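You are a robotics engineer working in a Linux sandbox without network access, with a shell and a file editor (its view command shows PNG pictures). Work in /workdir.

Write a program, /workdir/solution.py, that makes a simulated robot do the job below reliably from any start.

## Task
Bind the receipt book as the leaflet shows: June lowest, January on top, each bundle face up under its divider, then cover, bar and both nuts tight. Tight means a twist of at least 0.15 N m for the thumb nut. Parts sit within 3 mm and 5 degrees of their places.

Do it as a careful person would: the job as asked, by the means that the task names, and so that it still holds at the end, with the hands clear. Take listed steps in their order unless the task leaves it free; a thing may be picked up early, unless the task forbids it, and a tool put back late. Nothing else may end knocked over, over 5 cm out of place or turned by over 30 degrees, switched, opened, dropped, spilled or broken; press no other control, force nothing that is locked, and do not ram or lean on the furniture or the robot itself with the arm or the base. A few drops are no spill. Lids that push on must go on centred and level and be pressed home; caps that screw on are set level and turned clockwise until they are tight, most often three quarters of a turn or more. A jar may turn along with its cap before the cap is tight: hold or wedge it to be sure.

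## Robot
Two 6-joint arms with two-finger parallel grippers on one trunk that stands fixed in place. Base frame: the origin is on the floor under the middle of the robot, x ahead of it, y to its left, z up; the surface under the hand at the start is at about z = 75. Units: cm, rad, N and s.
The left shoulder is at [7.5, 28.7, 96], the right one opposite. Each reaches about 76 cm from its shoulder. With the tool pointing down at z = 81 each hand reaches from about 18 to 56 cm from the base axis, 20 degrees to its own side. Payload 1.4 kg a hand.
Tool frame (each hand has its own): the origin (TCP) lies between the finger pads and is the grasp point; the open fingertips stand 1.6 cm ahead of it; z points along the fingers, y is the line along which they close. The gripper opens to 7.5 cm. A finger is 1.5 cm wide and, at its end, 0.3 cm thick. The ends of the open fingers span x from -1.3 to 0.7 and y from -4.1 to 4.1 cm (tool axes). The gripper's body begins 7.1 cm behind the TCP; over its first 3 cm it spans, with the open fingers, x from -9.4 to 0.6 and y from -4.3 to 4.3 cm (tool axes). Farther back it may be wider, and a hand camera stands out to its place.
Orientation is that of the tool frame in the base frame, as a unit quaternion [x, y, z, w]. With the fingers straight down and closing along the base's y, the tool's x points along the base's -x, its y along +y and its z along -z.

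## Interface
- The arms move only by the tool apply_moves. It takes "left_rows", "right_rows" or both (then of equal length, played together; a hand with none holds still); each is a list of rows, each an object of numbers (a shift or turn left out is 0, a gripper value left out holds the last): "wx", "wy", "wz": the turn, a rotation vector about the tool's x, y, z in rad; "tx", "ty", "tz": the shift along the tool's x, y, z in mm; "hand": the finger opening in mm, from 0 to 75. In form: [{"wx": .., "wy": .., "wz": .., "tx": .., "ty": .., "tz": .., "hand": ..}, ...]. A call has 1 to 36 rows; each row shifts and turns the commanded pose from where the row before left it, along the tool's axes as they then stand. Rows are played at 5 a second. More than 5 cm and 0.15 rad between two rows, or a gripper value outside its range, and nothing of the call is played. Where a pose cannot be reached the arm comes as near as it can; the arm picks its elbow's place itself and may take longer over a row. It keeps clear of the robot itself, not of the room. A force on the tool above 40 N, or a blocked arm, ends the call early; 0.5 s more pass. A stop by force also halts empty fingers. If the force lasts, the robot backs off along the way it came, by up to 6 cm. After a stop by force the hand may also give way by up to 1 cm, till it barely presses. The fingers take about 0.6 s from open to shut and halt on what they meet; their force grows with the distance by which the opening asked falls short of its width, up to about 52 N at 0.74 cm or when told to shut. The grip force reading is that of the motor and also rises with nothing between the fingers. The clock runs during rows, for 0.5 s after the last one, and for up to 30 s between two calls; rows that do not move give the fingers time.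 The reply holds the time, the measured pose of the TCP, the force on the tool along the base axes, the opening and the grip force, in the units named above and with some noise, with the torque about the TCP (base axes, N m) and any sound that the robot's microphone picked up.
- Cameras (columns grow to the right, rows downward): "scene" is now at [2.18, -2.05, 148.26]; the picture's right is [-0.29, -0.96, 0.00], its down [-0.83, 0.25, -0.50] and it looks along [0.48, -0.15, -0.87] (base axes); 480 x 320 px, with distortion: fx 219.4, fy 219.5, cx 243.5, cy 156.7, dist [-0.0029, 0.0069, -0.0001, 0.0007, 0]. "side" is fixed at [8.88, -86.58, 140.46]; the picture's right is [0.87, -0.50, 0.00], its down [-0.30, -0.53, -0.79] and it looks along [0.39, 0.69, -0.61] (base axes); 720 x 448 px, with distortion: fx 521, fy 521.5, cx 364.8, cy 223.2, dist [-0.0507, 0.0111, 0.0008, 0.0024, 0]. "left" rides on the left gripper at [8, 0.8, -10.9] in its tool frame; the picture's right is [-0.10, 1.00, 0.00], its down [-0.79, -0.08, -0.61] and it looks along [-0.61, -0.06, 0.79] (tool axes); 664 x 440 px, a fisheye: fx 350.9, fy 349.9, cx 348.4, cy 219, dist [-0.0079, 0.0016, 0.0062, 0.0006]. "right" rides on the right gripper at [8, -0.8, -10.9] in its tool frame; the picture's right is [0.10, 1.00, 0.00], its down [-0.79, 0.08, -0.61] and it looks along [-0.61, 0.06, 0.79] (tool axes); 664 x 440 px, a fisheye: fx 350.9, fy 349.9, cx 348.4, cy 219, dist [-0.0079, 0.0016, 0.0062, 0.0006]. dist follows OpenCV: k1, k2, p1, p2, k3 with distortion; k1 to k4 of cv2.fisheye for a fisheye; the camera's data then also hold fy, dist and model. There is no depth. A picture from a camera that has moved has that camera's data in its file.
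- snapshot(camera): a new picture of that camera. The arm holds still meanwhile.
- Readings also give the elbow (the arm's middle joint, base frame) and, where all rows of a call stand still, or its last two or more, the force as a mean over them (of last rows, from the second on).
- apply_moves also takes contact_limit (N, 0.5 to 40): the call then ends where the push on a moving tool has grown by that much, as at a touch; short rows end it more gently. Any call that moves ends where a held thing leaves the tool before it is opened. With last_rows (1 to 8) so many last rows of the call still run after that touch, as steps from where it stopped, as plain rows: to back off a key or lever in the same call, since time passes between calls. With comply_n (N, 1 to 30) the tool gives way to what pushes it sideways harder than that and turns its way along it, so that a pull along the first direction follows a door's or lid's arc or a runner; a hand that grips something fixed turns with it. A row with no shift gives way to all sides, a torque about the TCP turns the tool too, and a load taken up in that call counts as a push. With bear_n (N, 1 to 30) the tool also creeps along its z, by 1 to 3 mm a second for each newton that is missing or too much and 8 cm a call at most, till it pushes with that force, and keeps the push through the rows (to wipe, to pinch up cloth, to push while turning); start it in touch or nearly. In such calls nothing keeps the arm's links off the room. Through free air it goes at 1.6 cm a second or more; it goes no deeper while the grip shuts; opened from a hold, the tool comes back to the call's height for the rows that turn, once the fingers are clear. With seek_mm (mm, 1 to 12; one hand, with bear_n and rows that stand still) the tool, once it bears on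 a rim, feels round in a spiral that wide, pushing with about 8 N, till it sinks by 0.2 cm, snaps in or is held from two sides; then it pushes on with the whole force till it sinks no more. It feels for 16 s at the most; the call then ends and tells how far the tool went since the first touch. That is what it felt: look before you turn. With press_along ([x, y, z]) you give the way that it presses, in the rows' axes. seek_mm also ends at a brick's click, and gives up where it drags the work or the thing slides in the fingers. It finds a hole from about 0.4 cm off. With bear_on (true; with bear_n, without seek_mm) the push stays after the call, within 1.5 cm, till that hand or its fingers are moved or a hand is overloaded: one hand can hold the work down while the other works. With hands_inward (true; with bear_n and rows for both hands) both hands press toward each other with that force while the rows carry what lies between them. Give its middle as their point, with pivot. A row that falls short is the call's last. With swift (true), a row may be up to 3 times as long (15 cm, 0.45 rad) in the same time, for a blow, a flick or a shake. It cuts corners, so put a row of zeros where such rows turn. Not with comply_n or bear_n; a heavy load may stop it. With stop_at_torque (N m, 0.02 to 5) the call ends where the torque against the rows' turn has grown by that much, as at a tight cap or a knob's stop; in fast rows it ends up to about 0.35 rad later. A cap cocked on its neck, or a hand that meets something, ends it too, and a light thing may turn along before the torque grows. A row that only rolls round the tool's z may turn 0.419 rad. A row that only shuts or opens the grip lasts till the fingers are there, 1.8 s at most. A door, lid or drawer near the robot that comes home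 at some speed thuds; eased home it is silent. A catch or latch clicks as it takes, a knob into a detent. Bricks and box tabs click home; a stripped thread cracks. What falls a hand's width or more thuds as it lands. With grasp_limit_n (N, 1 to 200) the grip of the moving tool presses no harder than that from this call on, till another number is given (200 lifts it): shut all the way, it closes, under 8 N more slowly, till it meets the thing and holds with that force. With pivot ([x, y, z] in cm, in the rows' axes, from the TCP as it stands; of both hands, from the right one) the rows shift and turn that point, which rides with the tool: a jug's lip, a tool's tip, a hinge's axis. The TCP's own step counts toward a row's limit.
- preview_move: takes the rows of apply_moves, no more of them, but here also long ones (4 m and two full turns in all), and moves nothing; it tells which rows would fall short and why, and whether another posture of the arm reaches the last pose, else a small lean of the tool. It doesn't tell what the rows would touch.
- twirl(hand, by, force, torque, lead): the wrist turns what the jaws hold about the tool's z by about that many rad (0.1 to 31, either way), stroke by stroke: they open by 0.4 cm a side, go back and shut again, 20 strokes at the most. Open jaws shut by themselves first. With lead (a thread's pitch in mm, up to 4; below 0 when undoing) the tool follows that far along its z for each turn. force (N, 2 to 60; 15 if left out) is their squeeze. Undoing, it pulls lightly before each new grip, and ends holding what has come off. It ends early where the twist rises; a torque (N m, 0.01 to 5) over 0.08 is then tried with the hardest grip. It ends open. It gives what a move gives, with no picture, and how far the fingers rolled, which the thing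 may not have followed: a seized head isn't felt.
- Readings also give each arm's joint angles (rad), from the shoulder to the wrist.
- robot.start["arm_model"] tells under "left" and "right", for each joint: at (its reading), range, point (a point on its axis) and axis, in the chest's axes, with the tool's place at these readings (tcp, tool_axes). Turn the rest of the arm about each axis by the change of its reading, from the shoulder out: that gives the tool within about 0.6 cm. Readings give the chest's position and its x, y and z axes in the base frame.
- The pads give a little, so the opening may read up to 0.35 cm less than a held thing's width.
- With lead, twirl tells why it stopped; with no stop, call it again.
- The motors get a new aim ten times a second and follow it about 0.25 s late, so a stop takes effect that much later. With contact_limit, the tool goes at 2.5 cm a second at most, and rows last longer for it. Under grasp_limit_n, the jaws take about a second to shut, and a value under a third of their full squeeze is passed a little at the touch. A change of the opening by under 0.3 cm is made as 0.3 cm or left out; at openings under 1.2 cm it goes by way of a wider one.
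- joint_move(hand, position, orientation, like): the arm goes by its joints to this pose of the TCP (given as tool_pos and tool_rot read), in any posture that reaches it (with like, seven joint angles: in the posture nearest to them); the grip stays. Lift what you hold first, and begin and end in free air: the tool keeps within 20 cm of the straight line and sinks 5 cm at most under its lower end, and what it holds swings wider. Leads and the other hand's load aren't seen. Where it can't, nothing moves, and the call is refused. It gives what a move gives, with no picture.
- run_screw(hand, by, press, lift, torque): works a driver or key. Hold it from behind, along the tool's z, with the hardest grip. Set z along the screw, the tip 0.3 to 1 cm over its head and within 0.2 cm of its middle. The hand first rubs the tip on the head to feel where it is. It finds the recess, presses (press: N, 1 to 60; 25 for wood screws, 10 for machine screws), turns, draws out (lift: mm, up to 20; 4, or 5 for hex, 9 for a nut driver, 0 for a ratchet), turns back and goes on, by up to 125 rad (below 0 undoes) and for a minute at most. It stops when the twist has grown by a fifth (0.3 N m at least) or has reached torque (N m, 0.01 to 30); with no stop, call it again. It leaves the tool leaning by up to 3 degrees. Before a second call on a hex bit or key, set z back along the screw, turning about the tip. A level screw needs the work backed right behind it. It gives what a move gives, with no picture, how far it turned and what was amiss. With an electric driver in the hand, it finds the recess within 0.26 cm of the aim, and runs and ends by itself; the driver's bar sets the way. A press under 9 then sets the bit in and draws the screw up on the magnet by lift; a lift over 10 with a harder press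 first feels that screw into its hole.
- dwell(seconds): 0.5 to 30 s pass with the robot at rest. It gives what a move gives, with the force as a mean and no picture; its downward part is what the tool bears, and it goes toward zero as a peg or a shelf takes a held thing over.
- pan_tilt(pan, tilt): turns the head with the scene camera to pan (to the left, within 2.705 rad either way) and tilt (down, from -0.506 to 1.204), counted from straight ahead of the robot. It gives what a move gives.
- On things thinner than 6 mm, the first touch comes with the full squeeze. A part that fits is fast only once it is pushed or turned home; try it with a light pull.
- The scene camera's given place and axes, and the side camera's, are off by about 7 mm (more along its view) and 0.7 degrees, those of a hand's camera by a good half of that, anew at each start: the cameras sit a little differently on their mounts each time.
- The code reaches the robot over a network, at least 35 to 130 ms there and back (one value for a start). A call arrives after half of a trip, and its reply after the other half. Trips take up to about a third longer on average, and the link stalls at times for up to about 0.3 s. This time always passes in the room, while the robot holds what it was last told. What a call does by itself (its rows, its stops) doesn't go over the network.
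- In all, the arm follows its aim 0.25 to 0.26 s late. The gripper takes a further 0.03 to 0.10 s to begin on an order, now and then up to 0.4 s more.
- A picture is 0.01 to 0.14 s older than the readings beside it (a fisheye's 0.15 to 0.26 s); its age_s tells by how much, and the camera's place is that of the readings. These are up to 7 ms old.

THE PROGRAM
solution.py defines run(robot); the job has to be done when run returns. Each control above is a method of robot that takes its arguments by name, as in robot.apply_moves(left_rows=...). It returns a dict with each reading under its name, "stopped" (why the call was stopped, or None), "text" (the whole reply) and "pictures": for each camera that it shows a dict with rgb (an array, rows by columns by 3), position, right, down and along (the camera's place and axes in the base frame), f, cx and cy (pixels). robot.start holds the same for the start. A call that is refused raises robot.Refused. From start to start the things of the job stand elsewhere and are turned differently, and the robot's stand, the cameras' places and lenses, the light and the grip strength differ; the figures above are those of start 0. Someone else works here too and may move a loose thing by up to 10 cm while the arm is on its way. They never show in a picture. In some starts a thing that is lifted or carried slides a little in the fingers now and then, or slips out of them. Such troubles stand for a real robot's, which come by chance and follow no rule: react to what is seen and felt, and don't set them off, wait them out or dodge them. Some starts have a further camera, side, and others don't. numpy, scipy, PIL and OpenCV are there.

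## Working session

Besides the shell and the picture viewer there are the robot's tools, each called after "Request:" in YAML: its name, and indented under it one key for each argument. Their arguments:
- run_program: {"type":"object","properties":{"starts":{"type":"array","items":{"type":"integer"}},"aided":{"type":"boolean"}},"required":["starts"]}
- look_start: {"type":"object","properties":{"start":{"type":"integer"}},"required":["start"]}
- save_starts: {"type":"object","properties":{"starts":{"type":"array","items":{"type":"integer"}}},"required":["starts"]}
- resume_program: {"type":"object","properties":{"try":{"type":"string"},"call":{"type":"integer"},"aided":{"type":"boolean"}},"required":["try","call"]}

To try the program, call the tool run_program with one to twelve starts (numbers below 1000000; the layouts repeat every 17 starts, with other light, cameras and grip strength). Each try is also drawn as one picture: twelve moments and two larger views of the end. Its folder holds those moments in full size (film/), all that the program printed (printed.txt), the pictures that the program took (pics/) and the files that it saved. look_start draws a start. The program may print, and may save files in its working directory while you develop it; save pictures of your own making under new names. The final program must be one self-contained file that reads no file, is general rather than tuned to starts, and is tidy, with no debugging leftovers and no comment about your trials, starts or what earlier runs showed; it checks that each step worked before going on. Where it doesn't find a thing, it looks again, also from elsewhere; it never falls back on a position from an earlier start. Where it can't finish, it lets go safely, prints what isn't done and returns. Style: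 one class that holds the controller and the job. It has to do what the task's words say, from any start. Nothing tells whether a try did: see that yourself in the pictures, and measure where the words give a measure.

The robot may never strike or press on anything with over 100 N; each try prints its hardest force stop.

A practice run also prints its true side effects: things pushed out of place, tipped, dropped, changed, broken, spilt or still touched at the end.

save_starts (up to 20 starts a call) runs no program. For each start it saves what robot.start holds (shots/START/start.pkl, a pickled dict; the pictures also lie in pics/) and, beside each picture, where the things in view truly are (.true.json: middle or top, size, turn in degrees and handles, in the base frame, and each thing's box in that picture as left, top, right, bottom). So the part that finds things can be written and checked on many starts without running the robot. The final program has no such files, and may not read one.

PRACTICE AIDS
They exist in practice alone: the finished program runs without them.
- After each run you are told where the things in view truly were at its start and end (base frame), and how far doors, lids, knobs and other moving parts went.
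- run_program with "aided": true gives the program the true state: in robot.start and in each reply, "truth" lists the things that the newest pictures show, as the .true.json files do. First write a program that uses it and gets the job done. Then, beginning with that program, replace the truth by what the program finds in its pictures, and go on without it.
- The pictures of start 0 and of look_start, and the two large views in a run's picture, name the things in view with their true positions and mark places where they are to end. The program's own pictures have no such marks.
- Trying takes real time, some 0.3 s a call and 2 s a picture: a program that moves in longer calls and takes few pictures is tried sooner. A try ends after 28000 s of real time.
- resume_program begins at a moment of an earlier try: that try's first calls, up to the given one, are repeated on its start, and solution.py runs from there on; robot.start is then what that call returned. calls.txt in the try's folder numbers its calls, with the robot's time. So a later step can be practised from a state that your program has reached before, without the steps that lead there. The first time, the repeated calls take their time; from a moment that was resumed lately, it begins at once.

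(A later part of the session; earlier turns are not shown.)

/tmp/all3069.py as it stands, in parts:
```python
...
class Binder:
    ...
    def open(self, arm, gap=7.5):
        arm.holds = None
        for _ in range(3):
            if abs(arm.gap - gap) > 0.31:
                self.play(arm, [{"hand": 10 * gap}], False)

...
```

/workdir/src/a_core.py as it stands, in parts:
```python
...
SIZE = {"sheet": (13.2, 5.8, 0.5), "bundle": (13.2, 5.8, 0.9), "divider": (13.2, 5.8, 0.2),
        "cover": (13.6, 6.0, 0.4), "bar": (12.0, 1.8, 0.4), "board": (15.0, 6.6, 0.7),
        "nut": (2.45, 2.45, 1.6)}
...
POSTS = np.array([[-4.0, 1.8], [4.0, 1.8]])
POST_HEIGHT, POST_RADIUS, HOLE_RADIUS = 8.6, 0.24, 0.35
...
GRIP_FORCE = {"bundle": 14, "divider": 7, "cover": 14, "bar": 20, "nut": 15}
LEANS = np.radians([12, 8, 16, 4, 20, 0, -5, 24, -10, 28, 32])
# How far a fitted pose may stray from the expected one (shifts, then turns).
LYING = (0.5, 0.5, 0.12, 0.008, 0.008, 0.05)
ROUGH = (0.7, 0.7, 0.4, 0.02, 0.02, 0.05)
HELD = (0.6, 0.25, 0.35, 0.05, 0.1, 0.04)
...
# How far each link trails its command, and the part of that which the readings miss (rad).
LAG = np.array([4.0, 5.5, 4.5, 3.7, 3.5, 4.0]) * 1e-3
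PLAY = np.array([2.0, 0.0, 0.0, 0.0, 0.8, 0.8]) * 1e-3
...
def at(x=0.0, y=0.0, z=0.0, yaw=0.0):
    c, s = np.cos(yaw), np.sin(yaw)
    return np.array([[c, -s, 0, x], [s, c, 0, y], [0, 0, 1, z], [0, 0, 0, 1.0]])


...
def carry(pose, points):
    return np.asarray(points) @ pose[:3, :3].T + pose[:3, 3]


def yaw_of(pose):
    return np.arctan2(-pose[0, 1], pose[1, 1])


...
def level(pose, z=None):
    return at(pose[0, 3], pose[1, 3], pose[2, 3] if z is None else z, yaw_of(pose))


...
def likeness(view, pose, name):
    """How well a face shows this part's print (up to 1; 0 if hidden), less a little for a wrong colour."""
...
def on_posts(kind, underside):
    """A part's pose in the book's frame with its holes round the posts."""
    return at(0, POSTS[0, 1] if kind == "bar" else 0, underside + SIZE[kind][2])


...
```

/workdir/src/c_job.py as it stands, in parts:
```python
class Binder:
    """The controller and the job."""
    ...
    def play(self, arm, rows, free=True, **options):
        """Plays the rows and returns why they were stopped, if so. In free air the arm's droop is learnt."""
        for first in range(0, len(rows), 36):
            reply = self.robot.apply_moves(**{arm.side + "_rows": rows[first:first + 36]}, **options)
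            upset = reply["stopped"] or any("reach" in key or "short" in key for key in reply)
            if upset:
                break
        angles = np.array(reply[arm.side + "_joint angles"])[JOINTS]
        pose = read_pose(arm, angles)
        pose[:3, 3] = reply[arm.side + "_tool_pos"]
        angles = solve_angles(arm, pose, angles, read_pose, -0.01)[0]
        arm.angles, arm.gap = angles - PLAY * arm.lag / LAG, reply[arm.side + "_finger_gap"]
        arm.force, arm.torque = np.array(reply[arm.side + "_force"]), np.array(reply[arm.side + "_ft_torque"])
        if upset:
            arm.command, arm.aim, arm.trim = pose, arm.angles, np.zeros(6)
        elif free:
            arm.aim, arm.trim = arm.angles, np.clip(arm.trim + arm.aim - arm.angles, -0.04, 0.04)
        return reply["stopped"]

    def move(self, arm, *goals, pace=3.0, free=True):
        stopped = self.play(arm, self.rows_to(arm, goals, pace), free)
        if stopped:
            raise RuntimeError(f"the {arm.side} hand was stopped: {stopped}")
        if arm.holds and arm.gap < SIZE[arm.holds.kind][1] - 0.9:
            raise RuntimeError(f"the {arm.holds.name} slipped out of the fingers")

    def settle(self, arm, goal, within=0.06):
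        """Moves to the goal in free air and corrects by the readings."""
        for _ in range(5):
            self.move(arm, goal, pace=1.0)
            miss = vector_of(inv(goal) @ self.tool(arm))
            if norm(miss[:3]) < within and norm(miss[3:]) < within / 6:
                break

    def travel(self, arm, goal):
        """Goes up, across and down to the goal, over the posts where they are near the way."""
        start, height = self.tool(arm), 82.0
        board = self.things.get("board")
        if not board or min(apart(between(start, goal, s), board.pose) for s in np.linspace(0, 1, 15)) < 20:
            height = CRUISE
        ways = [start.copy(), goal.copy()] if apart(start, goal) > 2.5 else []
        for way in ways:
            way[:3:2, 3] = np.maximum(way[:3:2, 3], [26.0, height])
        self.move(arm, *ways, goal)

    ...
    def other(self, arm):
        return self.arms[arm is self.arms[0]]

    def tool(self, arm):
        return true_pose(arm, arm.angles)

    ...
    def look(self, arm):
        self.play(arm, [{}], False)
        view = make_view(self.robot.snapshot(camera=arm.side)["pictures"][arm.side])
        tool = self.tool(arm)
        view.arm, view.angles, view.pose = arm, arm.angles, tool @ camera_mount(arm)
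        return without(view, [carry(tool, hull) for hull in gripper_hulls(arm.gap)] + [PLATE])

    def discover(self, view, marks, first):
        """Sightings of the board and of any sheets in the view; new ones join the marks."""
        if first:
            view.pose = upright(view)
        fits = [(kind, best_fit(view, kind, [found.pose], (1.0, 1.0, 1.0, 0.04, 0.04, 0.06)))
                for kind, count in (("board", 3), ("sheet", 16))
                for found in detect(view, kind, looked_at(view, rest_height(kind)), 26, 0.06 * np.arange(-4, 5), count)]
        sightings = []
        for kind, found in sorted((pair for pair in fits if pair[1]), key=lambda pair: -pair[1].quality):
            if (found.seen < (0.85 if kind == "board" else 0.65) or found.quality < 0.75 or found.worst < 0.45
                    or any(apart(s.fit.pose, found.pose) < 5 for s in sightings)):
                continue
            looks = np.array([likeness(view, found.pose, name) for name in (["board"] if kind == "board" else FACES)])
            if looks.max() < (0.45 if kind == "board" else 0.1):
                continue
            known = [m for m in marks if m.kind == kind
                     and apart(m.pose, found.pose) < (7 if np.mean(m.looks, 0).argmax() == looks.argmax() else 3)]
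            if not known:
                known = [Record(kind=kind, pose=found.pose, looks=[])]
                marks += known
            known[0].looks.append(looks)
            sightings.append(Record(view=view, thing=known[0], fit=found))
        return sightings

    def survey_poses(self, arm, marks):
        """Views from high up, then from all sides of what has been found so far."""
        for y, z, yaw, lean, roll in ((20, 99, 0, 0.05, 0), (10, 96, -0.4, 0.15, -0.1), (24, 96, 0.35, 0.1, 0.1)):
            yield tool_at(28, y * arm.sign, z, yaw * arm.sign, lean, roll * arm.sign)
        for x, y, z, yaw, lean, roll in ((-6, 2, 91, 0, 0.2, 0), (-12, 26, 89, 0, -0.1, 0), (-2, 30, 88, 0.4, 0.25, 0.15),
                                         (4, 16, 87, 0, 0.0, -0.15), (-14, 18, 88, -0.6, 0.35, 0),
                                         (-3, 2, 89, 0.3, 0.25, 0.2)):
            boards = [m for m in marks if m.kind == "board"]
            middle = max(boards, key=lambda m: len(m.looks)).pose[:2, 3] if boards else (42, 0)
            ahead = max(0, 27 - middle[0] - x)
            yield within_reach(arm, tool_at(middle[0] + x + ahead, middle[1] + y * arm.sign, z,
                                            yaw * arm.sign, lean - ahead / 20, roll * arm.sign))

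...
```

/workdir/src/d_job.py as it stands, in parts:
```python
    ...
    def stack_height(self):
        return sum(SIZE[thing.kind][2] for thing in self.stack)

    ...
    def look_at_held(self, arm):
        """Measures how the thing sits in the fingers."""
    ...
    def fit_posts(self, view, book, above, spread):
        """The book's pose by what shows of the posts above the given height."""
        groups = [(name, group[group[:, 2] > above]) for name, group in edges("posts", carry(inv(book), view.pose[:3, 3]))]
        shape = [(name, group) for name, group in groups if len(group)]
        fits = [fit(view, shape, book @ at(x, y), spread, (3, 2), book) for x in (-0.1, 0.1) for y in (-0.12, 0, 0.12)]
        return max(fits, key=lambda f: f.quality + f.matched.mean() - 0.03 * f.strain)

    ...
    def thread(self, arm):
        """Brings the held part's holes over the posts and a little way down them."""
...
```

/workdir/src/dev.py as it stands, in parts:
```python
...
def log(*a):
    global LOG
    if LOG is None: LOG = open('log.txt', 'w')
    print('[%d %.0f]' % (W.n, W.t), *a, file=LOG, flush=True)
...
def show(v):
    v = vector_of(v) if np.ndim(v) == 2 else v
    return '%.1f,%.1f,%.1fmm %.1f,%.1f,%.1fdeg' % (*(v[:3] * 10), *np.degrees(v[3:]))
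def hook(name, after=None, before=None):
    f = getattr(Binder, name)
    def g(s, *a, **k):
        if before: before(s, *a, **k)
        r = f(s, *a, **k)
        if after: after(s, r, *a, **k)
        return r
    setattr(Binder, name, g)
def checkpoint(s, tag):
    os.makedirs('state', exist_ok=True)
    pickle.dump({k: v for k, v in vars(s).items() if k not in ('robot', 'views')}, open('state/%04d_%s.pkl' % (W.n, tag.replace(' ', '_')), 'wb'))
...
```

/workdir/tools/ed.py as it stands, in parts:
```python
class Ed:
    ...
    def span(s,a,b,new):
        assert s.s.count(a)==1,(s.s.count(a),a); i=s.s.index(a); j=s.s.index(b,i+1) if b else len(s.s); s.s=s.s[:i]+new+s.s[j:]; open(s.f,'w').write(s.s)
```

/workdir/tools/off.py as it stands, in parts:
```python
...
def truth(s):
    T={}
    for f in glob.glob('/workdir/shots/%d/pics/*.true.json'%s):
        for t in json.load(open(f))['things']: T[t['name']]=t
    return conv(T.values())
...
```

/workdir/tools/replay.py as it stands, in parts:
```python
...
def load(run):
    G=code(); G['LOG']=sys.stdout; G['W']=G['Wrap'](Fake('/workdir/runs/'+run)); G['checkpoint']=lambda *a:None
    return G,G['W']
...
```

```bash
cd /workdir && cat src/d_job.py src/dev.py src/hooks.py src/m_stack.py build.sh
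```

```text
    def recognise(self, view, thing, found):
        """Whether what was found is this very thing, and face up."""
        if not found or thing.name not in FACES + ["board"]:
            return bool(found)
        rivals = [name for name in FACES + ["board"] if name not in [t.name for t in self.stack[:-1]]]
        own = likeness(view, found.pose, thing.name)
        return own > 0.2 and own > max(likeness(view, found.pose, name) for name in rivals) - 0.1

    def sweep(self, view, thing):
        """Looks through a whole view for the thing, however it is turned and whatever it lies on."""
        turns = {"nut": [0.0], "bar": 0.05 * np.arange(-31, 32)}.get(thing.kind, 0.07 * np.arange(-45, 45))
        others = [t for t in self.things.values() if t is not thing and t.pose is not None]
        best = None
        for under in [DESK] if thing.kind == "board" else (DESK + 0.3, RISER, RISER + 1.2):
            around = looked_at(view, under + SIZE[thing.kind][2])
            for guess in detect(view, thing.kind, around, 20, turns, 12):
                found = best_fit(view, thing.kind, [guess.pose], ROUGH if thing.kind == "nut" else LOOSE, radii=(9, 5, 3, 2))
                if (found and found.seen > 0.7 and found.worst > 0.4 and found.quality > (best.quality if best else 0.75)
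                        and not any(t.kind == thing.kind and norm((t.pose - found.pose)[:3, 3]) < 0.8 for t in others)
                        and self.recognise(view, thing, found)):
                    best = found
        return best

    def search(self, thing):
        """Looks for a thing where it last was, then over the whole desk."""
        x, y = self.things["board"].pose[:2, 3]
        places = [(x + dx, y + side * dy) for side in ((1, -1) if thing.kind in ("nut", "bundle") else (-1, 1))
                  for dy in (34, 14) for dx in (-11, 6)] + [(x - 14, y), (x + 6, y), (x - 4, y + 48), (x - 4, y - 48)]
        if thing.pose is not None:
            last = thing.pose[:2, 3]
            places = [last] + sorted(places, key=lambda place: norm(place - last))
        for x, y in places:
            arm = self.arms[int(y < 0)]
            self.make_room(arm)
            self.travel(arm, within_reach(arm, tool_at(max(x - 2, 27), y, 89, lean=min(0.05, (x - 29) / 25))))
            found = self.sweep(self.look(arm), thing)
            if found:
                thing.pose = found.pose
                return
        raise LookupError(f"the {thing.name} was not found")

    # ------------------------------------------------------------ taking and putting

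    def stack_height(self):
        return sum(SIZE[thing.kind][2] for thing in self.stack)

    def ways_to_carry(self, kind, source, target, leans=LEANS):
        """The arms and grips that can take a thing at the source and bring it to the target."""
        for lean in leans:
            for arm in sorted(self.arms, key=lambda arm: apart(arm.base, source)):
                for yaw in (0, np.pi):
                    grip = grip_for(kind, lean, yaw)
                    if reaches(arm, target @ grip, source @ grip, at(z=3) @ source @ grip):
                        yield arm, grip

    def plans(self, thing):
        """Ways to move the thing on: straight to the book, or else to a spot from which that works."""
        book, kind = self.things["board"].pose, thing.kind
        hover = book @ on_posts(kind, POST_HEIGHT + 1.0)
        for arm, grip in self.ways_to_carry(kind, thing.pose, hover, LEANS[:-2]):
            yield arm, grip, None
        spots = self.free_spots + [book @ at(-16, y, -SIZE["board"][2]) for y in (0, 2, -2) if kind == "bundle"]
        others = [t.pose for t in self.things.values() if t.pose is not None]
        for spot in (spot @ at(z=SIZE[kind][2]) for spot in spots):
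            crowded = any((abs(carry(inv(spot), pose[:3, 3])[:2]) < [14, 7.5]).all() for pose in others)
            if not crowded and any(self.ways_to_carry(kind, spot, hover, LEANS[:6])):
                for arm, grip in self.ways_to_carry(kind, thing.pose, spot):
                    yield arm, grip, spot
        for arm, grip in self.ways_to_carry(kind, thing.pose, hover, LEANS[-2:]):
            yield arm, grip, None

    def inspect(self, arm, thing, grip):
        """Looks at the thing from just above its grip; tells whether it lies where it was expected."""
        goal = at(z=5.0) @ thing.pose @ grip
        hidden = max(0.0, 18.0 - (goal @ arm.mount)[0, 3])
        self.make_room(arm)
        for shift in (at(hidden), at(hidden + 2, 2, 3)):
            self.travel(arm, within_reach(arm, shift @ goal @ pose_of([0, 0, 0, 0, 0.04 * hidden, 0])))
            self.open(arm)
            view = self.look(arm)
            found = locate(view, thing.kind, thing.pose, spread=ROUGH if tilt_of(thing.pose) < 0.01 else LOOSE)
            if self.recognise(view, thing, found):
                thing.pose = level(found.pose) if tilt_of(found.pose) < 0.04 else found.pose
                return True
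        return False

    def pick(self, arm, thing, grip):
        goal = thing.pose @ grip
        self.move(arm, at(z=2.0) @ goal, pace=1.5)
        self.settle(arm, at(z=1.2) @ goal, 0.1)
        self.move(arm, goal, pace=0.5, free=False)
        self.shut(arm, GRIP_FORCE[thing.kind])
        arm.holds, arm.grip = thing, grip
        if abs(arm.gap - SIZE[thing.kind][1]) > 0.6:
            raise RuntimeError(f"the fingers missed the {thing.name}")
        self.move(arm, at(z=4.0) @ goal, pace=1.0)

    def look_at_held(self, arm):
        """Measures how the thing sits in the fingers."""
        view, thing = self.look(arm), arm.holds
        for pitch in (0, 0.12, -0.12, 0.25, -0.25, 0.4, -0.4):
            expected = self.tool(arm) @ pose_of([0, 0, 0, 0, pitch, 0]) @ inv(arm.grip)
            found = locate(view, thing.kind, expected, 2.0, HELD)
            if found and found.worst > 0.3:
                thing.pose, arm.grip = found.pose, inv(found.pose) @ self.tool(arm)
                return view
        raise RuntimeError(f"the {thing.name} does not sit right in the fingers")

    def put_down(self, arm, spot):
        thing = arm.holds
        self.travel(arm, at(z=2.5) @ spot @ arm.grip)
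        self.look_at_held(arm)
        self.settle(arm, at(z=1.0) @ spot @ arm.grip, 0.1)
        self.move(arm, spot @ arm.grip, pace=0.5, free=False)
        self.open(arm)
        thing.pose = spot
        self.move(arm, at(z=4.0) @ spot @ arm.grip, pace=1.5)

    # ------------------------------------------------------------ the book

    def fit_posts(self, view, book, above, spread):
        """The book's pose by what shows of the posts above the given height."""
        groups = [(name, group[group[:, 2] > above]) for name, group in edges("posts", carry(inv(book), view.pose[:3, 3]))]
        shape = [(name, group) for name, group in groups if len(group)]
        fits = [fit(view, shape, book @ at(x, y), spread, (3, 2), book) for x in (-0.1, 0.1) for y in (-0.12, 0, 0.12)]
        return max(fits, key=lambda f: f.quality + f.matched.mean() - 0.03 * f.strain)

    def see_book(self, arm, view):
        """Measures the book by its top part and the posts; tells whether both are as expected."""
        board, height = self.things["board"], self.stack_height()
        top = self.stack[-1] if self.stack else board
        seat = on_posts(top.kind, height - SIZE[top.kind][2])
        found = locate(view, top.kind, board.pose @ seat, 2.0, ROUGH)
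        if not found or abs((found.pose - board.pose @ seat)[2, 3]) > 0.35 or tilt_of(found.pose) > 0.04:
            return False
        posts = self.fit_posts(view, level(found.pose) @ inv(seat), height + 0.1, (0.1, 0.1, 0.06, 0.002, 0.002, 0.02))
        self.dbg = found, posts
        if posts.quality < 0.35:
            return False
        board.pose, self.book_seen_by = posts.pose, arm
        return True

    def look_at_book(self, arm, grip):
        board = self.things["board"]
        self.make_room(arm)
        for shift in (at(), at(-2, 0, 3), at(-1, -2, 3)):
            height = max(POST_HEIGHT + 1.5, self.stack_height() + 4.5)
            self.travel(arm, within_reach(arm, shift @ board.pose @ at(z=height) @ grip))
            self.open(arm)
            if self.see_book(arm, self.look(arm)):
                return
        raise RuntimeError("the book is not as it was left")

    def thread(self, arm):
        """Brings the held part's holes over the posts and a little way down them."""
        thing, book = arm.holds, self.things["board"].pose

        def over_tips(height):
            return book @ on_posts(thing.kind, POST_HEIGHT + height) @ arm.grip

        self.travel(arm, over_tips(1.2))
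        for _ in range(3):
            self.look_at_held(arm)
            self.settle(arm, over_tips(0.6), 0.1)
            self.settle(arm, over_tips(0.25), 0.05)
            self.move(arm, over_tips(-0.4), pace=0.15, free=False)
            self.move(arm, over_tips(-min(1.6, POST_HEIGHT - self.stack_height() - 0.5)), pace=0.4, free=False)
            view = self.look_at_held(arm)
            under = carry(inv(book) @ thing.pose @ inv(on_posts(thing.kind, 0)), np.c_[POSTS, [0, 0]])
            posts = self.fit_posts(view, book, under[:, 2].max() + SIZE[thing.kind][2], (0.15, 0.15, 0.1, 0.002, 0.002, 0.02))
            self.dbg = under, posts
            log('   holes', (under - np.c_[POSTS, [POST_HEIGHT] * 2]).ravel(), 'posts q %.2f' % posts.quality, show(inv(book) @ posts.pose))
            if under[:, 2].max() < POST_HEIGHT - 0.65:
                return
            self.move(arm, over_tips(1.0), pace=1.0)
        raise RuntimeError(f"the {thing.name} did not go onto the posts")

    def lay_on_stack(self, arm):
        thing, book = arm.holds, self.things["board"].pose
        tips = carry(arm.grip, [(x, y, FINGERTIP) for x in (-0.5, 0.6) for y in (-arm.gap / 2, arm.gap / 2)])
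        under = self.stack_height() + max(0.05, 0.1 - tips[:, 2].min() - SIZE[thing.kind][2])
        while not clear_of_posts(on_posts(thing.kind, under) @ arm.grip):
            under += 0.1
        goal = book @ on_posts(thing.kind, under) @ arm.grip
        if (self.tool(arm) - goal)[2, 3] > 1.5:
            self.move(arm, at(z=0.7) @ goal, pace=0.6)
        self.move(arm, goal, pace=0.4, free=False)
        self.open(arm, SIZE[thing.kind][1] + 1.4)
        self.stack.append(thing)
        self.move(arm, at(z=max(2.0, POST_HEIGHT + 0.8 - under)) @ goal, pace=1.5)
        self.look_at_book(arm, arm.grip)

    def add(self, name):
        """Puts the next part onto the book."""
        thing = self.things.setdefault(name, Record(name=name, kind=name.split()[-1], pose=None))
        if thing.pose is None:
            self.search(thing)
        for attempt in range(4):
            arm, grip, spot = next(self.plans(thing))
            log('==', name, arm.side, 'lean %.0f' % np.degrees(np.arcsin(grip[0, 2])), 'relay' if spot is not None else '')
            if spot is None and self.book_seen_by is not arm:
                self.look_at_book(arm, grip)
            if not self.inspect(arm, thing, grip):
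                self.search(thing)
                continue
            source = thing.pose @ at(z=-SIZE[thing.kind][2])
            self.pick(arm, thing, grip)
            if abs(source[2, 3] - RISER) < 0.3 and all(apart(source, free) > 3 for free in self.free_spots):
                self.free_spots.append(source)
            if spot is not None:
                self.put_down(arm, spot)
                continue
            self.thread(arm)
            self.lay_on_stack(arm)
            return
        raise RuntimeError('gave up')


# ======================= development wrapper =======================
import pickle, os, sys, traceback, time
np.set_printoptions(linewidth=200, suppress=True, precision=2)
COL = dict(purple='June', blue='May', green='April', yellow='March', orange='February', pink='January')
def conv(ts):
    out = {}
    for t in ts:
        n = t['name']; k = [k for k in ('bundle', 'divider', 'cover', 'bar', 'board', 'nut') if k in n]
        if not k or 'centre' not in t: continue
        k = k[0]; name = (COL[n.split()[0]] + ' ' + k) if k in ('bundle', 'divider') else k
        P = at(t['centre'][0], t['centre'][1], 75.7 if k == 'board' else t['foot_top_z'][1], np.radians(t.get('yaw', -90) + 90))
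        out[name] = P @ at(0.6) if k in ('divider', 'board') else P
    return out
LOG = None
def log(*a):
    global LOG
    if LOG is None: LOG = open('log.txt', 'w')
    print('[%d %.0f]' % (W.n, W.t), *a, file=LOG, flush=True)
class Wrap:
    def __init__(s, r):
        s.r = r; s.start = r.start; s.Refused = r.Refused; s.n = 0; s.t = 0; s.rec = []; s.truth = conv(r.start.get('truth', [])); s.last = r.start
    def __getattr__(s, k):
        f = getattr(s.r, k)
        def call(**kw):
            d = f(**kw); s.n += 1; s.t = d.get('time_s', s.t); s.truth.update(conv(d.get('truth', [])))
            e = {a: b for a, b in d.items() if a not in ('pictures', 'text') and (a != 'truth' or k == 'snapshot')}
            if k != 'apply_moves' or d['stopped']: e['text'] = d['text'][:1500]
            e['pictures'] = {c: {a: b for a, b in p.items() if a != 'rgb'} for c, p in d.get('pictures', {}).items()}
            s.rec.append((k, kw, e))
            if 'left_tool_pos' in d: s.last = d
            odd = [(a, d[a]) for a in d if a not in s.start and a not in ('truth', 'every row is in reach', 'taken') and 'mean' not in a and 'allow a turn' not in a]
            if d.get('stopped') or odd: log('  !', k, d.get('stopped'), str(odd)[:300])
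            return d
        return call
def err(name, P):
    if name not in W.truth: return ''
    v = vector_of(inv(W.truth[name]) @ P); return 'err ' + show(v)
def show(v):
    v = vector_of(v) if np.ndim(v) == 2 else v
    return '%.1f,%.1f,%.1fmm %.1f,%.1f,%.1fdeg' % (*(v[:3] * 10), *np.degrees(v[3:]))
def hook(name, after=None, before=None):
    f = getattr(Binder, name)
    def g(s, *a, **k):
        if before: before(s, *a, **k)
        r = f(s, *a, **k)
        if after: after(s, r, *a, **k)
        return r
    setattr(Binder, name, g)
def checkpoint(s, tag):
    os.makedirs('state', exist_ok=True)
    pickle.dump({k: v for k, v in vars(s).items() if k not in ('robot', 'views')}, open('state/%04d_%s.pkl' % (W.n, tag.replace(' ', '_')), 'wb'))
def surveyed(s, r):
    for a in s.arms: log(a.side, 'errors/spread', (a.errors - ERROR_MEAN) / ERROR_SPREAD)
    log('missing', [n for n in ORDER if n not in s.things])
    if 'board' in W.truth:
        G = W.truth['board'] @ inv(s.things['board'].pose)
        log('gauge', err('board', s.things['board'].pose), 'wrong', [(n, err(n, G @ t.pose)) for n, t in s.things.items() if n in W.truth and t.pose is not None and apart(G @ t.pose, W.truth[n]) > .4])
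    checkpoint(s, 'survey')
hook('survey', surveyed)
def run(robot):
    global W
    W = Wrap(robot)
    try:
        main(W)
    except Exception:
        log(traceback.format_exc()); print(traceback.format_exc().splitlines()[-1])
    pickle.dump(({k: ({c: {a: b for a, b in p.items() if a != 'rgb'} for c, p in v.items()} if k == 'pictures' else v) for k, v in robot.start.items()}, W.rec), open('rec.pkl', 'wb'))
def _book(s, r, arm, view):
    if r:
        f, p = s.dbg; log('   book', arm.side, 'top q %.2f w %.2f posts q %.2f w %.2f' % (f.quality, f.worst, p.quality, p.worst), 'top-in-book', show(inv(p.pose) @ f.pose), '|', show(p.pose))
    else: log('   book NOT SEEN')
hook('see_book', _book)
hook('inspect', lambda s, r, arm, t, g: log('   inspect', r, show(inv(s.was) @ t.pose)), lambda s, arm, t, g: setattr(s, 'was', t.pose))
hook('shut', lambda s, r, arm, f: log('   shut', arm.gap, W.last[arm.side + '_grasp_force']))
hook('pick', None, lambda s, arm, t, g: setattr(s, 'g0', g))
hook('look_at_held', lambda s, r, arm: log('   held', show(s.g0 @ inv(arm.grip)), 'gap', arm.gap))
hook('search', lambda s, r, t: log('   searched', t.name, show(t.pose)))
hook('add', None, lambda s, n: checkpoint(s, n))
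def _settle(s, r, arm, goal, within=0.06):
    if within < 0.07: log('   settled in', W.n - s.n0, show(inv(goal) @ s.tool(arm)))
hook('settle', _settle, lambda s, *a, **k: setattr(s, 'n0', W.n))
def main(W):
    b = Binder(W); b.survey()
    for n in ORDER: b.add(n)
    checkpoint(b, 'nuts')
#!/bin/bash
# build.sh final | build.sh main_file
cd /workdir/src
if [ "$1" = final ]; then cat a_core.py b_map.py c_job.py d_job.py > ../solution.py; else cat a_core.py b_map.py c_job.py d_job.py dev.py hooks.py $1 > ../solution.py; fi
python -m py_compile ../solution.py && wc -l ../solution.py
```

```bash
cd /workdir; cat tools/ed.py tools/replay.py tools/mont.py; ls runs tools
```

```text
class Ed:
    def __init__(s,f): s.f='/workdir/src/'+f; s.s=open(s.f).read()
    def __call__(s,a,b):
        assert s.s.count(a)==1,(s.s.count(a),a); s.s=s.s.replace(a,b); open(s.f,'w').write(s.s)
    def span(s,a,b,new):
        assert s.s.count(a)==1,(s.s.count(a),a); i=s.s.index(a); j=s.s.index(b,i+1) if b else len(s.s); s.s=s.s[:i]+new+s.s[j:]; open(s.f,'w').write(s.s)
"""replay a run's replies offline: G,W = load(run)"""
import sys,os,pickle,glob,cv2,numpy as np
def code():
    G={'__name__':'sol'}
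    t=''.join(open('/workdir/src/%s.py'%f).read() for f in('a_core','b_map','c_job','d_job','dev','hooks')); p='/tmp/all%d.py'%os.getpid(); open(p,'w').write(t); exec(compile(t,p,'exec'),G)
    return G
class Fake:
    class Refused(Exception): pass
    def __init__(s,run):
        s.run=run; s.start,s.rec=pickle.load(open(run+'/rec.pkl','rb')); s.i=0
        fs=sorted(glob.glob(run+'/pics/*.png'),key=lambda f:int(os.path.basename(f).split('_')[0]))
        idx=[i for i,r in enumerate(s.rec) if r[0]=='snapshot']; s.files=dict(zip(idx,fs[-len(idx):]))
        for c,p in s.start.get('pictures',{}).items():
            im=cv2.imread(run+'/pics/000_%s.png'%c)
            if im is not None: p['rgb']=im[...,::-1].copy()
    def __getattr__(s,k):
        def call(**kw):
            while s.rec[s.i][0]!=k:
                if k!='snapshot':
                    if k=='preview_move': return {'stopped':None,'text':'every row is in reach','every row is in reach':''}
                    return s.lastmove
                s.i+=1
            d=dict(s.rec[s.i][2]); s.i+=1; d.setdefault('text','')
            d['pictures']={c:dict(p,rgb=cv2.imread(s.files[s.i-1])[...,::-1].copy()) for c,p in d['pictures'].items()}
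            if k=='apply_moves': s.lastmove=d
            return d
        return call
def load(run):
    G=code(); G['LOG']=sys.stdout; G['W']=G['Wrap'](Fake('/workdir/runs/'+run)); G['checkpoint']=lambda *a:None
    return G,G['W']
def draw(v,fits,sc=1):
    im=v.rgb.copy(); im[v.clear==0]=im[v.clear==0]//4*3+np.uint8([0,0,50]); im=cv2.resize(im,None,fx=sc,fy=sc,interpolation=cv2.INTER_CUBIC)
    for f in fits:
        if f is None: continue
        for p,m,s in zip(f.pixels,f.matched,f.vis):
            if s: cv2.circle(im,tuple(np.int32((p+.5)*sc*8-4)),7,(0,255,0) if m else (255,0,0),-1,cv2.LINE_AA,3)
        cv2.putText(im,'%.2f'%f.quality,tuple(np.int32(f.pixels.mean(0)*sc-[15,0])),0,0.45,(0,90,255),2)
    return np.ascontiguousarray(im[...,::-1])
def sheet(ims,nc,f):
    ims=list(ims)+[ims[0]*0]*(-len(ims)%nc); cv2.imwrite('/workdir/v/'+f,np.vstack([np.hstack(ims[i:i+nc]) for i in range(0,len(ims),nc)]))
import sys
from PIL import Image, ImageDraw
out=sys.argv[1]; nc=int(sys.argv[2]); sc=float(sys.argv[3]); fs=sys.argv[4:]
ims=[Image.open(f).convert('RGB') for f in fs]
w=int(max(i.width for i in ims)*sc);h=int(max(i.height for i in ims)*sc)
W=Image.new('RGB',(w*nc,h*((len(ims)+nc-1)//nc)))
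for k,(i,f) in enumerate(zip(ims,fs)):
    i=i.resize((int(i.width*sc),int(i.height*sc)),Image.LANCZOS); ImageDraw.Draw(i).text((3,3),f.split('/')[-1],fill=(255,255,0))
    W.paste(i,(w*(k%nc),h*(k//nc)))
W.save(out)
runs:
002_start3
003_start7
004_start16
004_start2
004_start3
005_start2
006_start7
008_start0
008_start13
008_start2
008_start7
009_start0
009_start13
009_start2
009_start7
010_start13

tools:
an1.py
an10.py
an2.py
an3.py
an4.py
an5.py
an6.py
an7.py
an8.py
an9.py
ed.py
lay.py
lay2.py
mont.py
off.py
reach.py
replay.py
t1.py
t2.py
t3.py
t4.py
t5.py
t6.py
t7.py
t8.py
t9.py
txt.py
vis0.py
```

View /workdir/start0/pics/000_side.png

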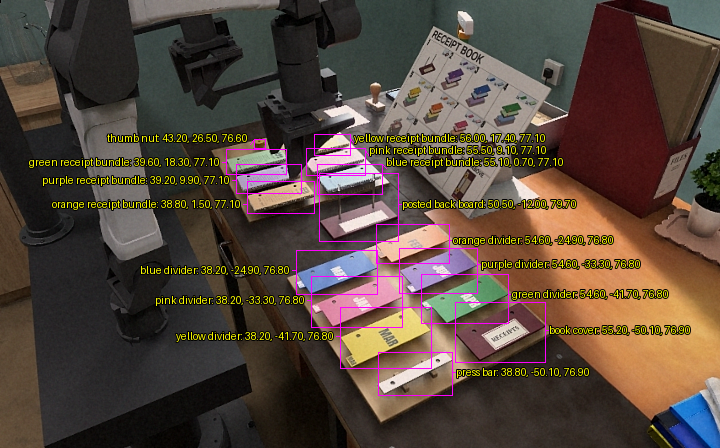

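```bash
cd /workdir && cut -c1-190 runs/009_start13/log.txt | head -60; grep -h "book \|holes" runs/009_start{0,2,7}/log.txt | cut -c1-190 | head -20; python - <<'E'
import json,glob
for f in glob.glob('/workdir/shots/0/pics/*side*.true.json')+glob.glob('/workdir/shots/0/*side*.true.json'):
    d=json.load(open(f)); d=d if isinstance(d,list) else d.get('things',d)
    for t in d:
        if any(k in t['name'] for k in('purple','nut','bar','board','cover')): print(t)
E
```

```text
[56 69] left errors/spread [-0.19  0.04 -0.96 -0.23 -0.4   0.39 -0.83  0.18  0.04  0.07 -0.3  -0.01 -1.46  0.15 -0.28  0.06 -0.71 -1.04 -0.16  0.08]
[56 69] right errors/spread [-0.15  0.37 -1.44 -0.06 -0.14 -0.37 -0.94  0.05 -0.04 -0.07 -0.16 -0.35 -0.91 -0.11  0.09  1.31  1.03  0.78  0.54  0.56]
[56 69] missing ['cover', 'bar']
[56 69] gauge err 1.4,-1.9,-0.1mm -0.3,-0.1,-0.2deg wrong []
[56 69] == June bundle left lean 16 
[59 80]    book left top q 0.88 w 0.83 posts q 0.90 w 0.85 top-in-book 0.9,-0.5,0.1mm 0.0,0.0,0.0deg | 463.2,-21.6,756.1mm -0.1,-0.0,0.1deg
[62 83]    inspect True 1.8,-0.1,0.4mm 0.1,-0.1,0.0deg
[66 89]    shut 5.77 14.8
[70 94]    held 4.1,-0.3,2.3mm -0.8,-0.5,-0.4deg gap 5.77
[80 103]    settled in 5 0.3,-0.3,1.1mm 0.1,-0.3,-0.1deg
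[84 106]    held 3.9,-0.4,2.5mm -0.3,-0.5,-0.4deg gap 5.77
[84 106]    holes [-0.12  0.09 -1.58 -0.12  0.06 -1.66] posts q 0.79 0.4,-0.1,0.3mm 0.0,0.0,-0.5deg
[92 116]    book left top q 0.90 w 0.83 posts q 0.75 w 0.75 top-in-book 1.3,0.4,9.5mm -0.4,0.2,-0.1deg | 461.1,-21.7,758.8mm -0.1,-0.0,0.3deg
[92 116] == June divider right lean 12 
[96 124]    book right top q 0.89 w 0.75 posts q 0.65 w 0.60 top-in-book 0.8,0.2,9.2mm -0.2,0.5,-0.2deg | 460.2,-21.2,760.6mm -0.0,-0.0,0.4deg
[99 127]    inspect True -0.1,1.3,0.4mm 0.0,-0.0,0.0deg
[103 133]    shut 5.77 6.3
[107 138]    held 0.7,0.5,2.6mm -0.2,-0.5,0.1deg gap 5.77
[117 146]    settled in 5 0.6,-0.6,-0.7mm -0.1,-0.2,-0.2deg
[121 150]    held 0.4,0.5,2.8mm -0.5,-1.4,0.0deg gap 5.77
[121 150]    holes [-0.05  0.07 -1.71 -0.05  0.05 -1.53] posts q 0.64 -0.2,0.3,-0.7mm -0.0,0.0,-0.2deg
[128 158]    book right top q 0.81 w 0.67 posts q 0.78 w 0.65 top-in-book -0.1,0.3,11.1mm -0.2,0.3,0.2deg | 460.8,-20.8,759.0mm -0.0,0.0,0.4deg
[128 158] == May bundle left lean 16 
[132 166]    book left top q 0.88 w 0.75 posts q 0.93 w 0.85 top-in-book -0.0,0.2,11.0mm -0.3,0.5,0.0deg | 462.1,-21.6,757.4mm 0.0,0.0,0.5deg
[135 169]    inspect True -0.1,-0.1,-0.1mm -0.1,0.0,-0.1deg
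[139 175]    shut 5.77 15.0
[143 180]    held 0.6,-0.3,4.7mm -0.6,-0.3,-0.0deg gap 5.77
[151 187]    settled in 5 -1.0,2.0,3.3mm -0.2,-0.4,-0.4deg
[155 191]    held 0.7,-0.4,4.6mm -0.4,-0.3,-0.0deg gap 5.77
[155 191]    holes [-0.22 -0.1  -1.29 -0.22 -0.12 -1.33] posts q 0.70 -0.5,0.0,-0.1mm -0.0,-0.0,-0.1deg
[163 200]    book left top q 0.94 w 0.83 posts q 0.80 w 0.80 top-in-book -0.2,-0.1,20.2mm -0.2,0.3,-0.0deg | 460.4,-21.7,759.5mm -0.0,0.0,0.3deg
[163 200] == May divider right lean 12 
[167 208]    book right top q 0.91 w 0.83 posts q 0.70 w 0.70 top-in-book -0.6,-0.5,19.9mm -0.5,0.5,-0.2deg | 459.9,-21.2,760.2mm -0.0,0.0,0.4deg
[170 211]    inspect True 1.5,-0.3,0.7mm -0.1,-0.1,-0.1deg
[174 217]    shut 5.77 5.6
[178 221]    held 0.8,0.6,3.1mm 0.0,-0.7,0.3deg gap 5.77
[188 230]    settled in 5 -2.4,-1.1,-2.1mm 0.1,-0.2,0.0deg
[192 234]    held 0.7,0.6,3.2mm 0.2,-1.3,0.3deg gap 5.77
[192 234]    holes [ 0.1   0.09 -1.57  0.1   0.08 -1.46] posts q 0.75 0.1,0.1,-0.5mm 0.0,0.0,0.2deg
[199 242]    book right top q 0.87 w 0.75 posts q 0.80 w 0.75 top-in-book -0.9,0.0,22.0mm 0.0,0.6,0.0deg | 460.6,-22.1,760.3mm -0.0,0.0,0.3deg
[199 242] == April bundle left lean 16 
[203 250]    book left top q 0.89 w 0.75 posts q 0.82 w 0.80 top-in-book -0.5,0.5,22.1mm -0.2,0.6,-0.2deg | 460.1,-22.1,759.4mm -0.0,0.0,0.6deg
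[206 254]    inspect True 1.9,0.8,0.0mm -0.0,-0.1,-0.1deg
[210 259]    shut 5.77 14.6
[214 265]    held 3.2,-0.3,1.7mm -1.2,-0.9,-0.5deg gap 5.77
[222 272]    settled in 3 0.1,0.3,0.2mm -0.1,0.1,0.0deg
[226 275]    held 2.9,-0.4,1.8mm -0.2,-0.1,-0.5deg gap 5.77
[226 275] Traceback (most recent call last):
  File "solution.py", line 1017, in run
    main(W)
    ~~~~^^^
  File "solution.py", line 1037, in main
    for n in ORDER: b.add(n)
                    ~~~~~^^^
  File "solution.py", line 998, in g
    r = f(s, *a, **k)
  File "solution.py", line 948, in add
    self.thread(arm)
    ~~~~~~~~~~~^^^^^
  File "solution.py", line 905, in thread
[60 84]    book right top q 0.84 w 0.58 posts q 0.73 w 0.55 top-in-book 0.4,-0.6,-0.1mm 0.0,-0.2,-0.2deg | 533.5,-121.7,755.8mm -0.1,-0.0,-0.3deg
[86 112]    holes [-0.1  -0.06 -1.36 -0.1  -0.09 -1.41] posts q 0.50 -0.4,0.1,0.3mm 0.0,-0.0,-0.2deg
[94 121]    book NOT SEEN
[97 123]    book NOT SEEN
[100 125]    book NOT SEEN
    raise RuntimeError("the book is not as it was left")
RuntimeError: the book is not as it was left
[87 132]    book right top q 0.92 w 0.87 posts q 0.62 w 0.55 top-in-book -0.3,-0.3,-0.3mm -0.3,-1.0,-0.2deg | 431.1,-62.6,756.5mm -0.1,-0.0,0.5deg
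{'name': 'posted back board', 'centre': [50.5, -12.0, 79.7], 'size': [6.6, 15.0, 9.3], 'yaw': -90.0, 'tilt': 0, 'foot_top_z': [75.0, 84.3], 'box': [319, 173, 398, 241]}
{'name': 'purple receipt bundle', 'centre': [39.2, 9.9, 77.1], 'size': [5.8, 13.2, 0.9], 'yaw': -93.0, 'tilt': 0, 'foot_top_z': [76.7, 77.6], 'box': [236, 164, 301, 193]}
{'name': 'purple divider', 'centre': [54.6, -33.3, 76.8], 'size': [5.8, 14.4, 0.2], 'yaw': -90.0, 'tilt': 0, 'foot_top_z': [76.7, 76.9], 'box': [399, 248, 477, 293]}
{'name': 'book cover', 'centre': [55.2, -50.1, 76.9], 'size': [6.0, 13.6, 0.4], 'yaw': -90.0, 'tilt': 0, 'foot_top_z': [76.7, 77.1], 'box': [455, 302, 545, 362]}
{'name': 'press bar', 'centre': [38.8, -50.1, 76.9], 'size': [1.8, 12.0, 0.4], 'yaw': -90.0, 'tilt': 0, 'foot_top_z': [76.7, 77.1], 'box': [378, 352, 452, 395]}
{'name': 'thumb nut', 'centre': [43.2, 26.5, 76.6], 'size': [2.5, 2.4, 1.6], 'yaw': -93.0, 'tilt': 0, 'foot_top_z': [75.8, 77.4], 'box': [254, 139, 265, 148]}
```

```bash
cd /workdir && git status 2>/dev/null | head -2; mkdir -p bak && cp -r src bak/src_ctx4 && python - <<'E'
import sys; sys.path.insert(0,'tools')
from ed import Ed
a=Ed('a_core.py')
a("LAG = np.array([4.0, 5.5, 4.5, 3.7, 3.5, 4.0]) * 1e-3","LAG = np.array([4.0, 2.5, 2.0, 2.0, 3.5, 4.0]) * 1e-3")
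a("LEANS = np.radians([12, 8, 16, 4, 20, 0, -5, 24, -10, 28, 32])\n","""LEANS = np.radians([12, 8, 16, 4, 20, 0, -5, 24, -10, 28, 32])
# Where round the measured place of the posts a part is tried, one after the other.
PECKS = [(0, 0), (0.15, 0), (-0.15, 0), (0, 0.15), (0, -0.15), (0.3, 0), (-0.3, 0)]
""")
c=Ed('c_job.py')
c("""            arm.aim, arm.trim = arm.angles, np.clip(arm.trim + arm.aim - arm.angles, -0.04, 0.04)
""","""            learnt = np.clip(arm.trim + 0.6 * (arm.aim - arm.angles), -0.04, 0.04) - arm.trim
            arm.aim, arm.trim = arm.aim - learnt, arm.trim + learnt
""")
c.span("    def settle(self","    def travel(self",'''    def sink(self, arm, goal, drop, within):
        """Comes down to the goal through free air in short steps, each corrected by the readings."""
        for _ in range(3):
            for height in np.linspace(drop, 0, 4):
                self.move(arm, at(z=height) @ goal, pace=0.6)
            miss = inv(level(goal)) @ level(self.tool(arm))
            if norm(miss[:2, 3]) < within and abs(yaw_of(miss)) < within / 4:
                break

''')
c("((-6, 2, 91, 0, 0.2, 0), (-12, 26","((-9, 2, 91, 0, 0.1, 0), (-12, 26")
c("(-3, 2, 89, 0.3, 0.25, 0.2)","(-7, 2, 89, 0.3, 0.25, 0.2)")
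c("""            if (found.seen < (0.85 if kind == "board" else 0.65) or found.quality < 0.75 or found.worst < 0.45
""","""            if (found.seen < 0.65 or found.quality < 0.75 or found.worst < 0.45
""")
c("""            if looks.max() < (0.45 if kind == "board" else 0.1):""","""            if looks.max() < (max(0.45, likeness(view, found.pose, "cover")) if kind == "board" else 0.1):""")
d=Ed('d_job.py')
d("""        self.move(arm, at(z=2.0) @ goal, pace=1.5)
        self.settle(arm, at(z=1.2) @ goal, 0.1)
""","""        self.move(arm, at(z=3.2) @ goal, pace=1.5)
        self.sink(arm, at(z=1.3) @ goal, 1.2, 0.2)
""")
d("self.settle(arm, at(z=1.0) @ spot @ arm.grip, 0.1)","self.sink(arm, at(z=0.7) @ spot @ arm.grip, 1.2, 0.2)")
d("abs((found.pose - board.pose @ seat)[2, 3]) > 0.35","abs((found.pose - board.pose @ seat)[2, 3]) > 0.6")
d("for shift in (at(), at(-2, 0, 3), at(-1, -2, 3)):","for shift in (at(-1.5), at(-4, 0, 3), at(-1, -2, 3)):")
d.span("    def thread(self","    def lay_on_stack",'''    def thread(self, arm):
        """Brings the held part's holes over the posts and a little way down them."""
        thing, book = arm.holds, self.things["board"].pose

        def over_tips(height, x=0.0, y=0.0):
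            return book @ at(x, y) @ on_posts(thing.kind, POST_HEIGHT + height) @ arm.grip

        def sunk():
            return (over_tips(0) - self.tool(arm))[2, 3] > 0.5

        self.travel(arm, over_tips(1.5))
        for x, y in PECKS:
            self.look_at_held(arm)
            self.sink(arm, over_tips(0.35, x, y), 0.9, 0.08)
            self.note(arm, 'hover', x, y)
            self.move(arm, over_tips(-0.95, x, y), pace=0.2, free=False)
            self.note(arm, 'down', x, y)
            if not sunk():
                stir = [(0.25, 0), (0, 0.25), (-0.25, 0), (0, -0.25), (0.25, 0), (0, 0)]
                self.move(arm, *[over_tips(-0.95, x + dx, y + dy) for dx, dy in stir], pace=0.2, free=False)
                self.note(arm, 'stirred', x, y)
            if sunk():
                self.move(arm, over_tips(-min(1.6, POST_HEIGHT - self.stack_height() - 0.5)), pace=0.4, free=False)
                view = self.look_at_held(arm)
                under = carry(inv(book) @ thing.pose @ inv(on_posts(thing.kind, 0)), np.c_[POSTS, [0, 0]])[:, 2].max()
                if under < POST_HEIGHT - 0.65:
                    shown = min(under + SIZE[thing.kind][2], POST_HEIGHT - 0.4)
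                    posts = self.fit_posts(view, book, shown, (0.15, 0.15, 0.1, 0.002, 0.002, 0.02))
                    log('   threaded %.2f' % (under - POST_HEIGHT), 'posts q %.2f' % posts.quality, show(inv(book) @ posts.pose))
                    return
            self.move(arm, over_tips(1.5), pace=1.0, free=False)
        raise RuntimeError(f"the {thing.name} did not go onto the posts")

''')
E
cat > src/hooks.py <<'E'
def _book(s, r, arm, view):
    if r:
        f, p = s.dbg; log('   book', arm.side, 'top q %.2f w %.2f posts q %.2f w %.2f' % (f.quality, f.worst, p.quality, p.worst), 'top-in-book', show(inv(p.pose) @ f.pose), '|', show(p.pose))
        EV.append(dict(ev='book', n=W.n, pose=view.pose, book=p.pose, top=f.pose, tool=s.tool(arm), gap=arm.gap, side=arm.side, stack=[t.name for t in s.stack], truth=dict(W.truth)))
    else: log('   book NOT SEEN')
hook('see_book', _book)
hook('inspect', lambda s, r, arm, t, g: log('   inspect', r, show(inv(s.was) @ t.pose)), lambda s, arm, t, g: setattr(s, 'was', t.pose))
hook('shut', lambda s, r, arm, f: log('   shut', arm.gap, W.last[arm.side + '_grasp_force']))
hook('pick', None, lambda s, arm, t, g: setattr(s, 'g0', g))
def _held(s, view, arm):
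    log('   held', show(s.g0 @ inv(arm.grip)), 'gap', arm.gap)
    EV.append(dict(ev='held', n=W.n, pose=view.pose, name=arm.holds.name, tool=s.tool(arm), grip=arm.grip, g0=s.g0, gap=arm.gap, side=arm.side, truth=dict(W.truth)))
hook('look_at_held', _held)
hook('search', lambda s, r, t: log('   searched', t.name, show(t.pose)))
hook('add', None, lambda s, n: checkpoint(s, n))
def _note(s, arm, tag, x=0, y=0):
    t = arm.holds; seat = s.seat(t, POST_HEIGHT) if hasattr(s, 'seat') else on_posts(t.kind, POST_HEIGHT)
    est = inv(s.things['board'].pose @ seat) @ s.tool(arm) @ inv(arm.grip); tr = ''
    if tag == 'hover' and W.truth:
        v = s.look(arm); k = 'nut' if t.kind == 'nut' else t.name
        if k in W.truth: tr = 'true ' + show(inv(W.truth['board'] @ seat) @ W.truth[k])
        EV.append(dict(ev='hover', n=W.n, pose=v.pose, name=t.name, tool=s.tool(arm), grip=arm.grip, gap=arm.gap, side=arm.side, est=est, truth=dict(W.truth)))
    else: EV.append(dict(ev=tag, n=W.n, name=t.name, est=est))
    log('   ' + tag, (x, y), show(est), 'F', arm.force, tr)
Binder.note = _note
E
python - <<'E'
import sys; sys.path.insert(0,'/workdir/tools')
from ed import Ed
e=Ed('dev.py')
e("LOG = None\n","LOG = None; EV = []\n")
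e("    pickle.dump(({k: ({c:","    pickle.dump(EV, open('ev.pkl', 'wb'))\n    pickle.dump(({k: ({c:")
E
./build.sh m_stack.py
```

```text
1067 ../solution.py
```

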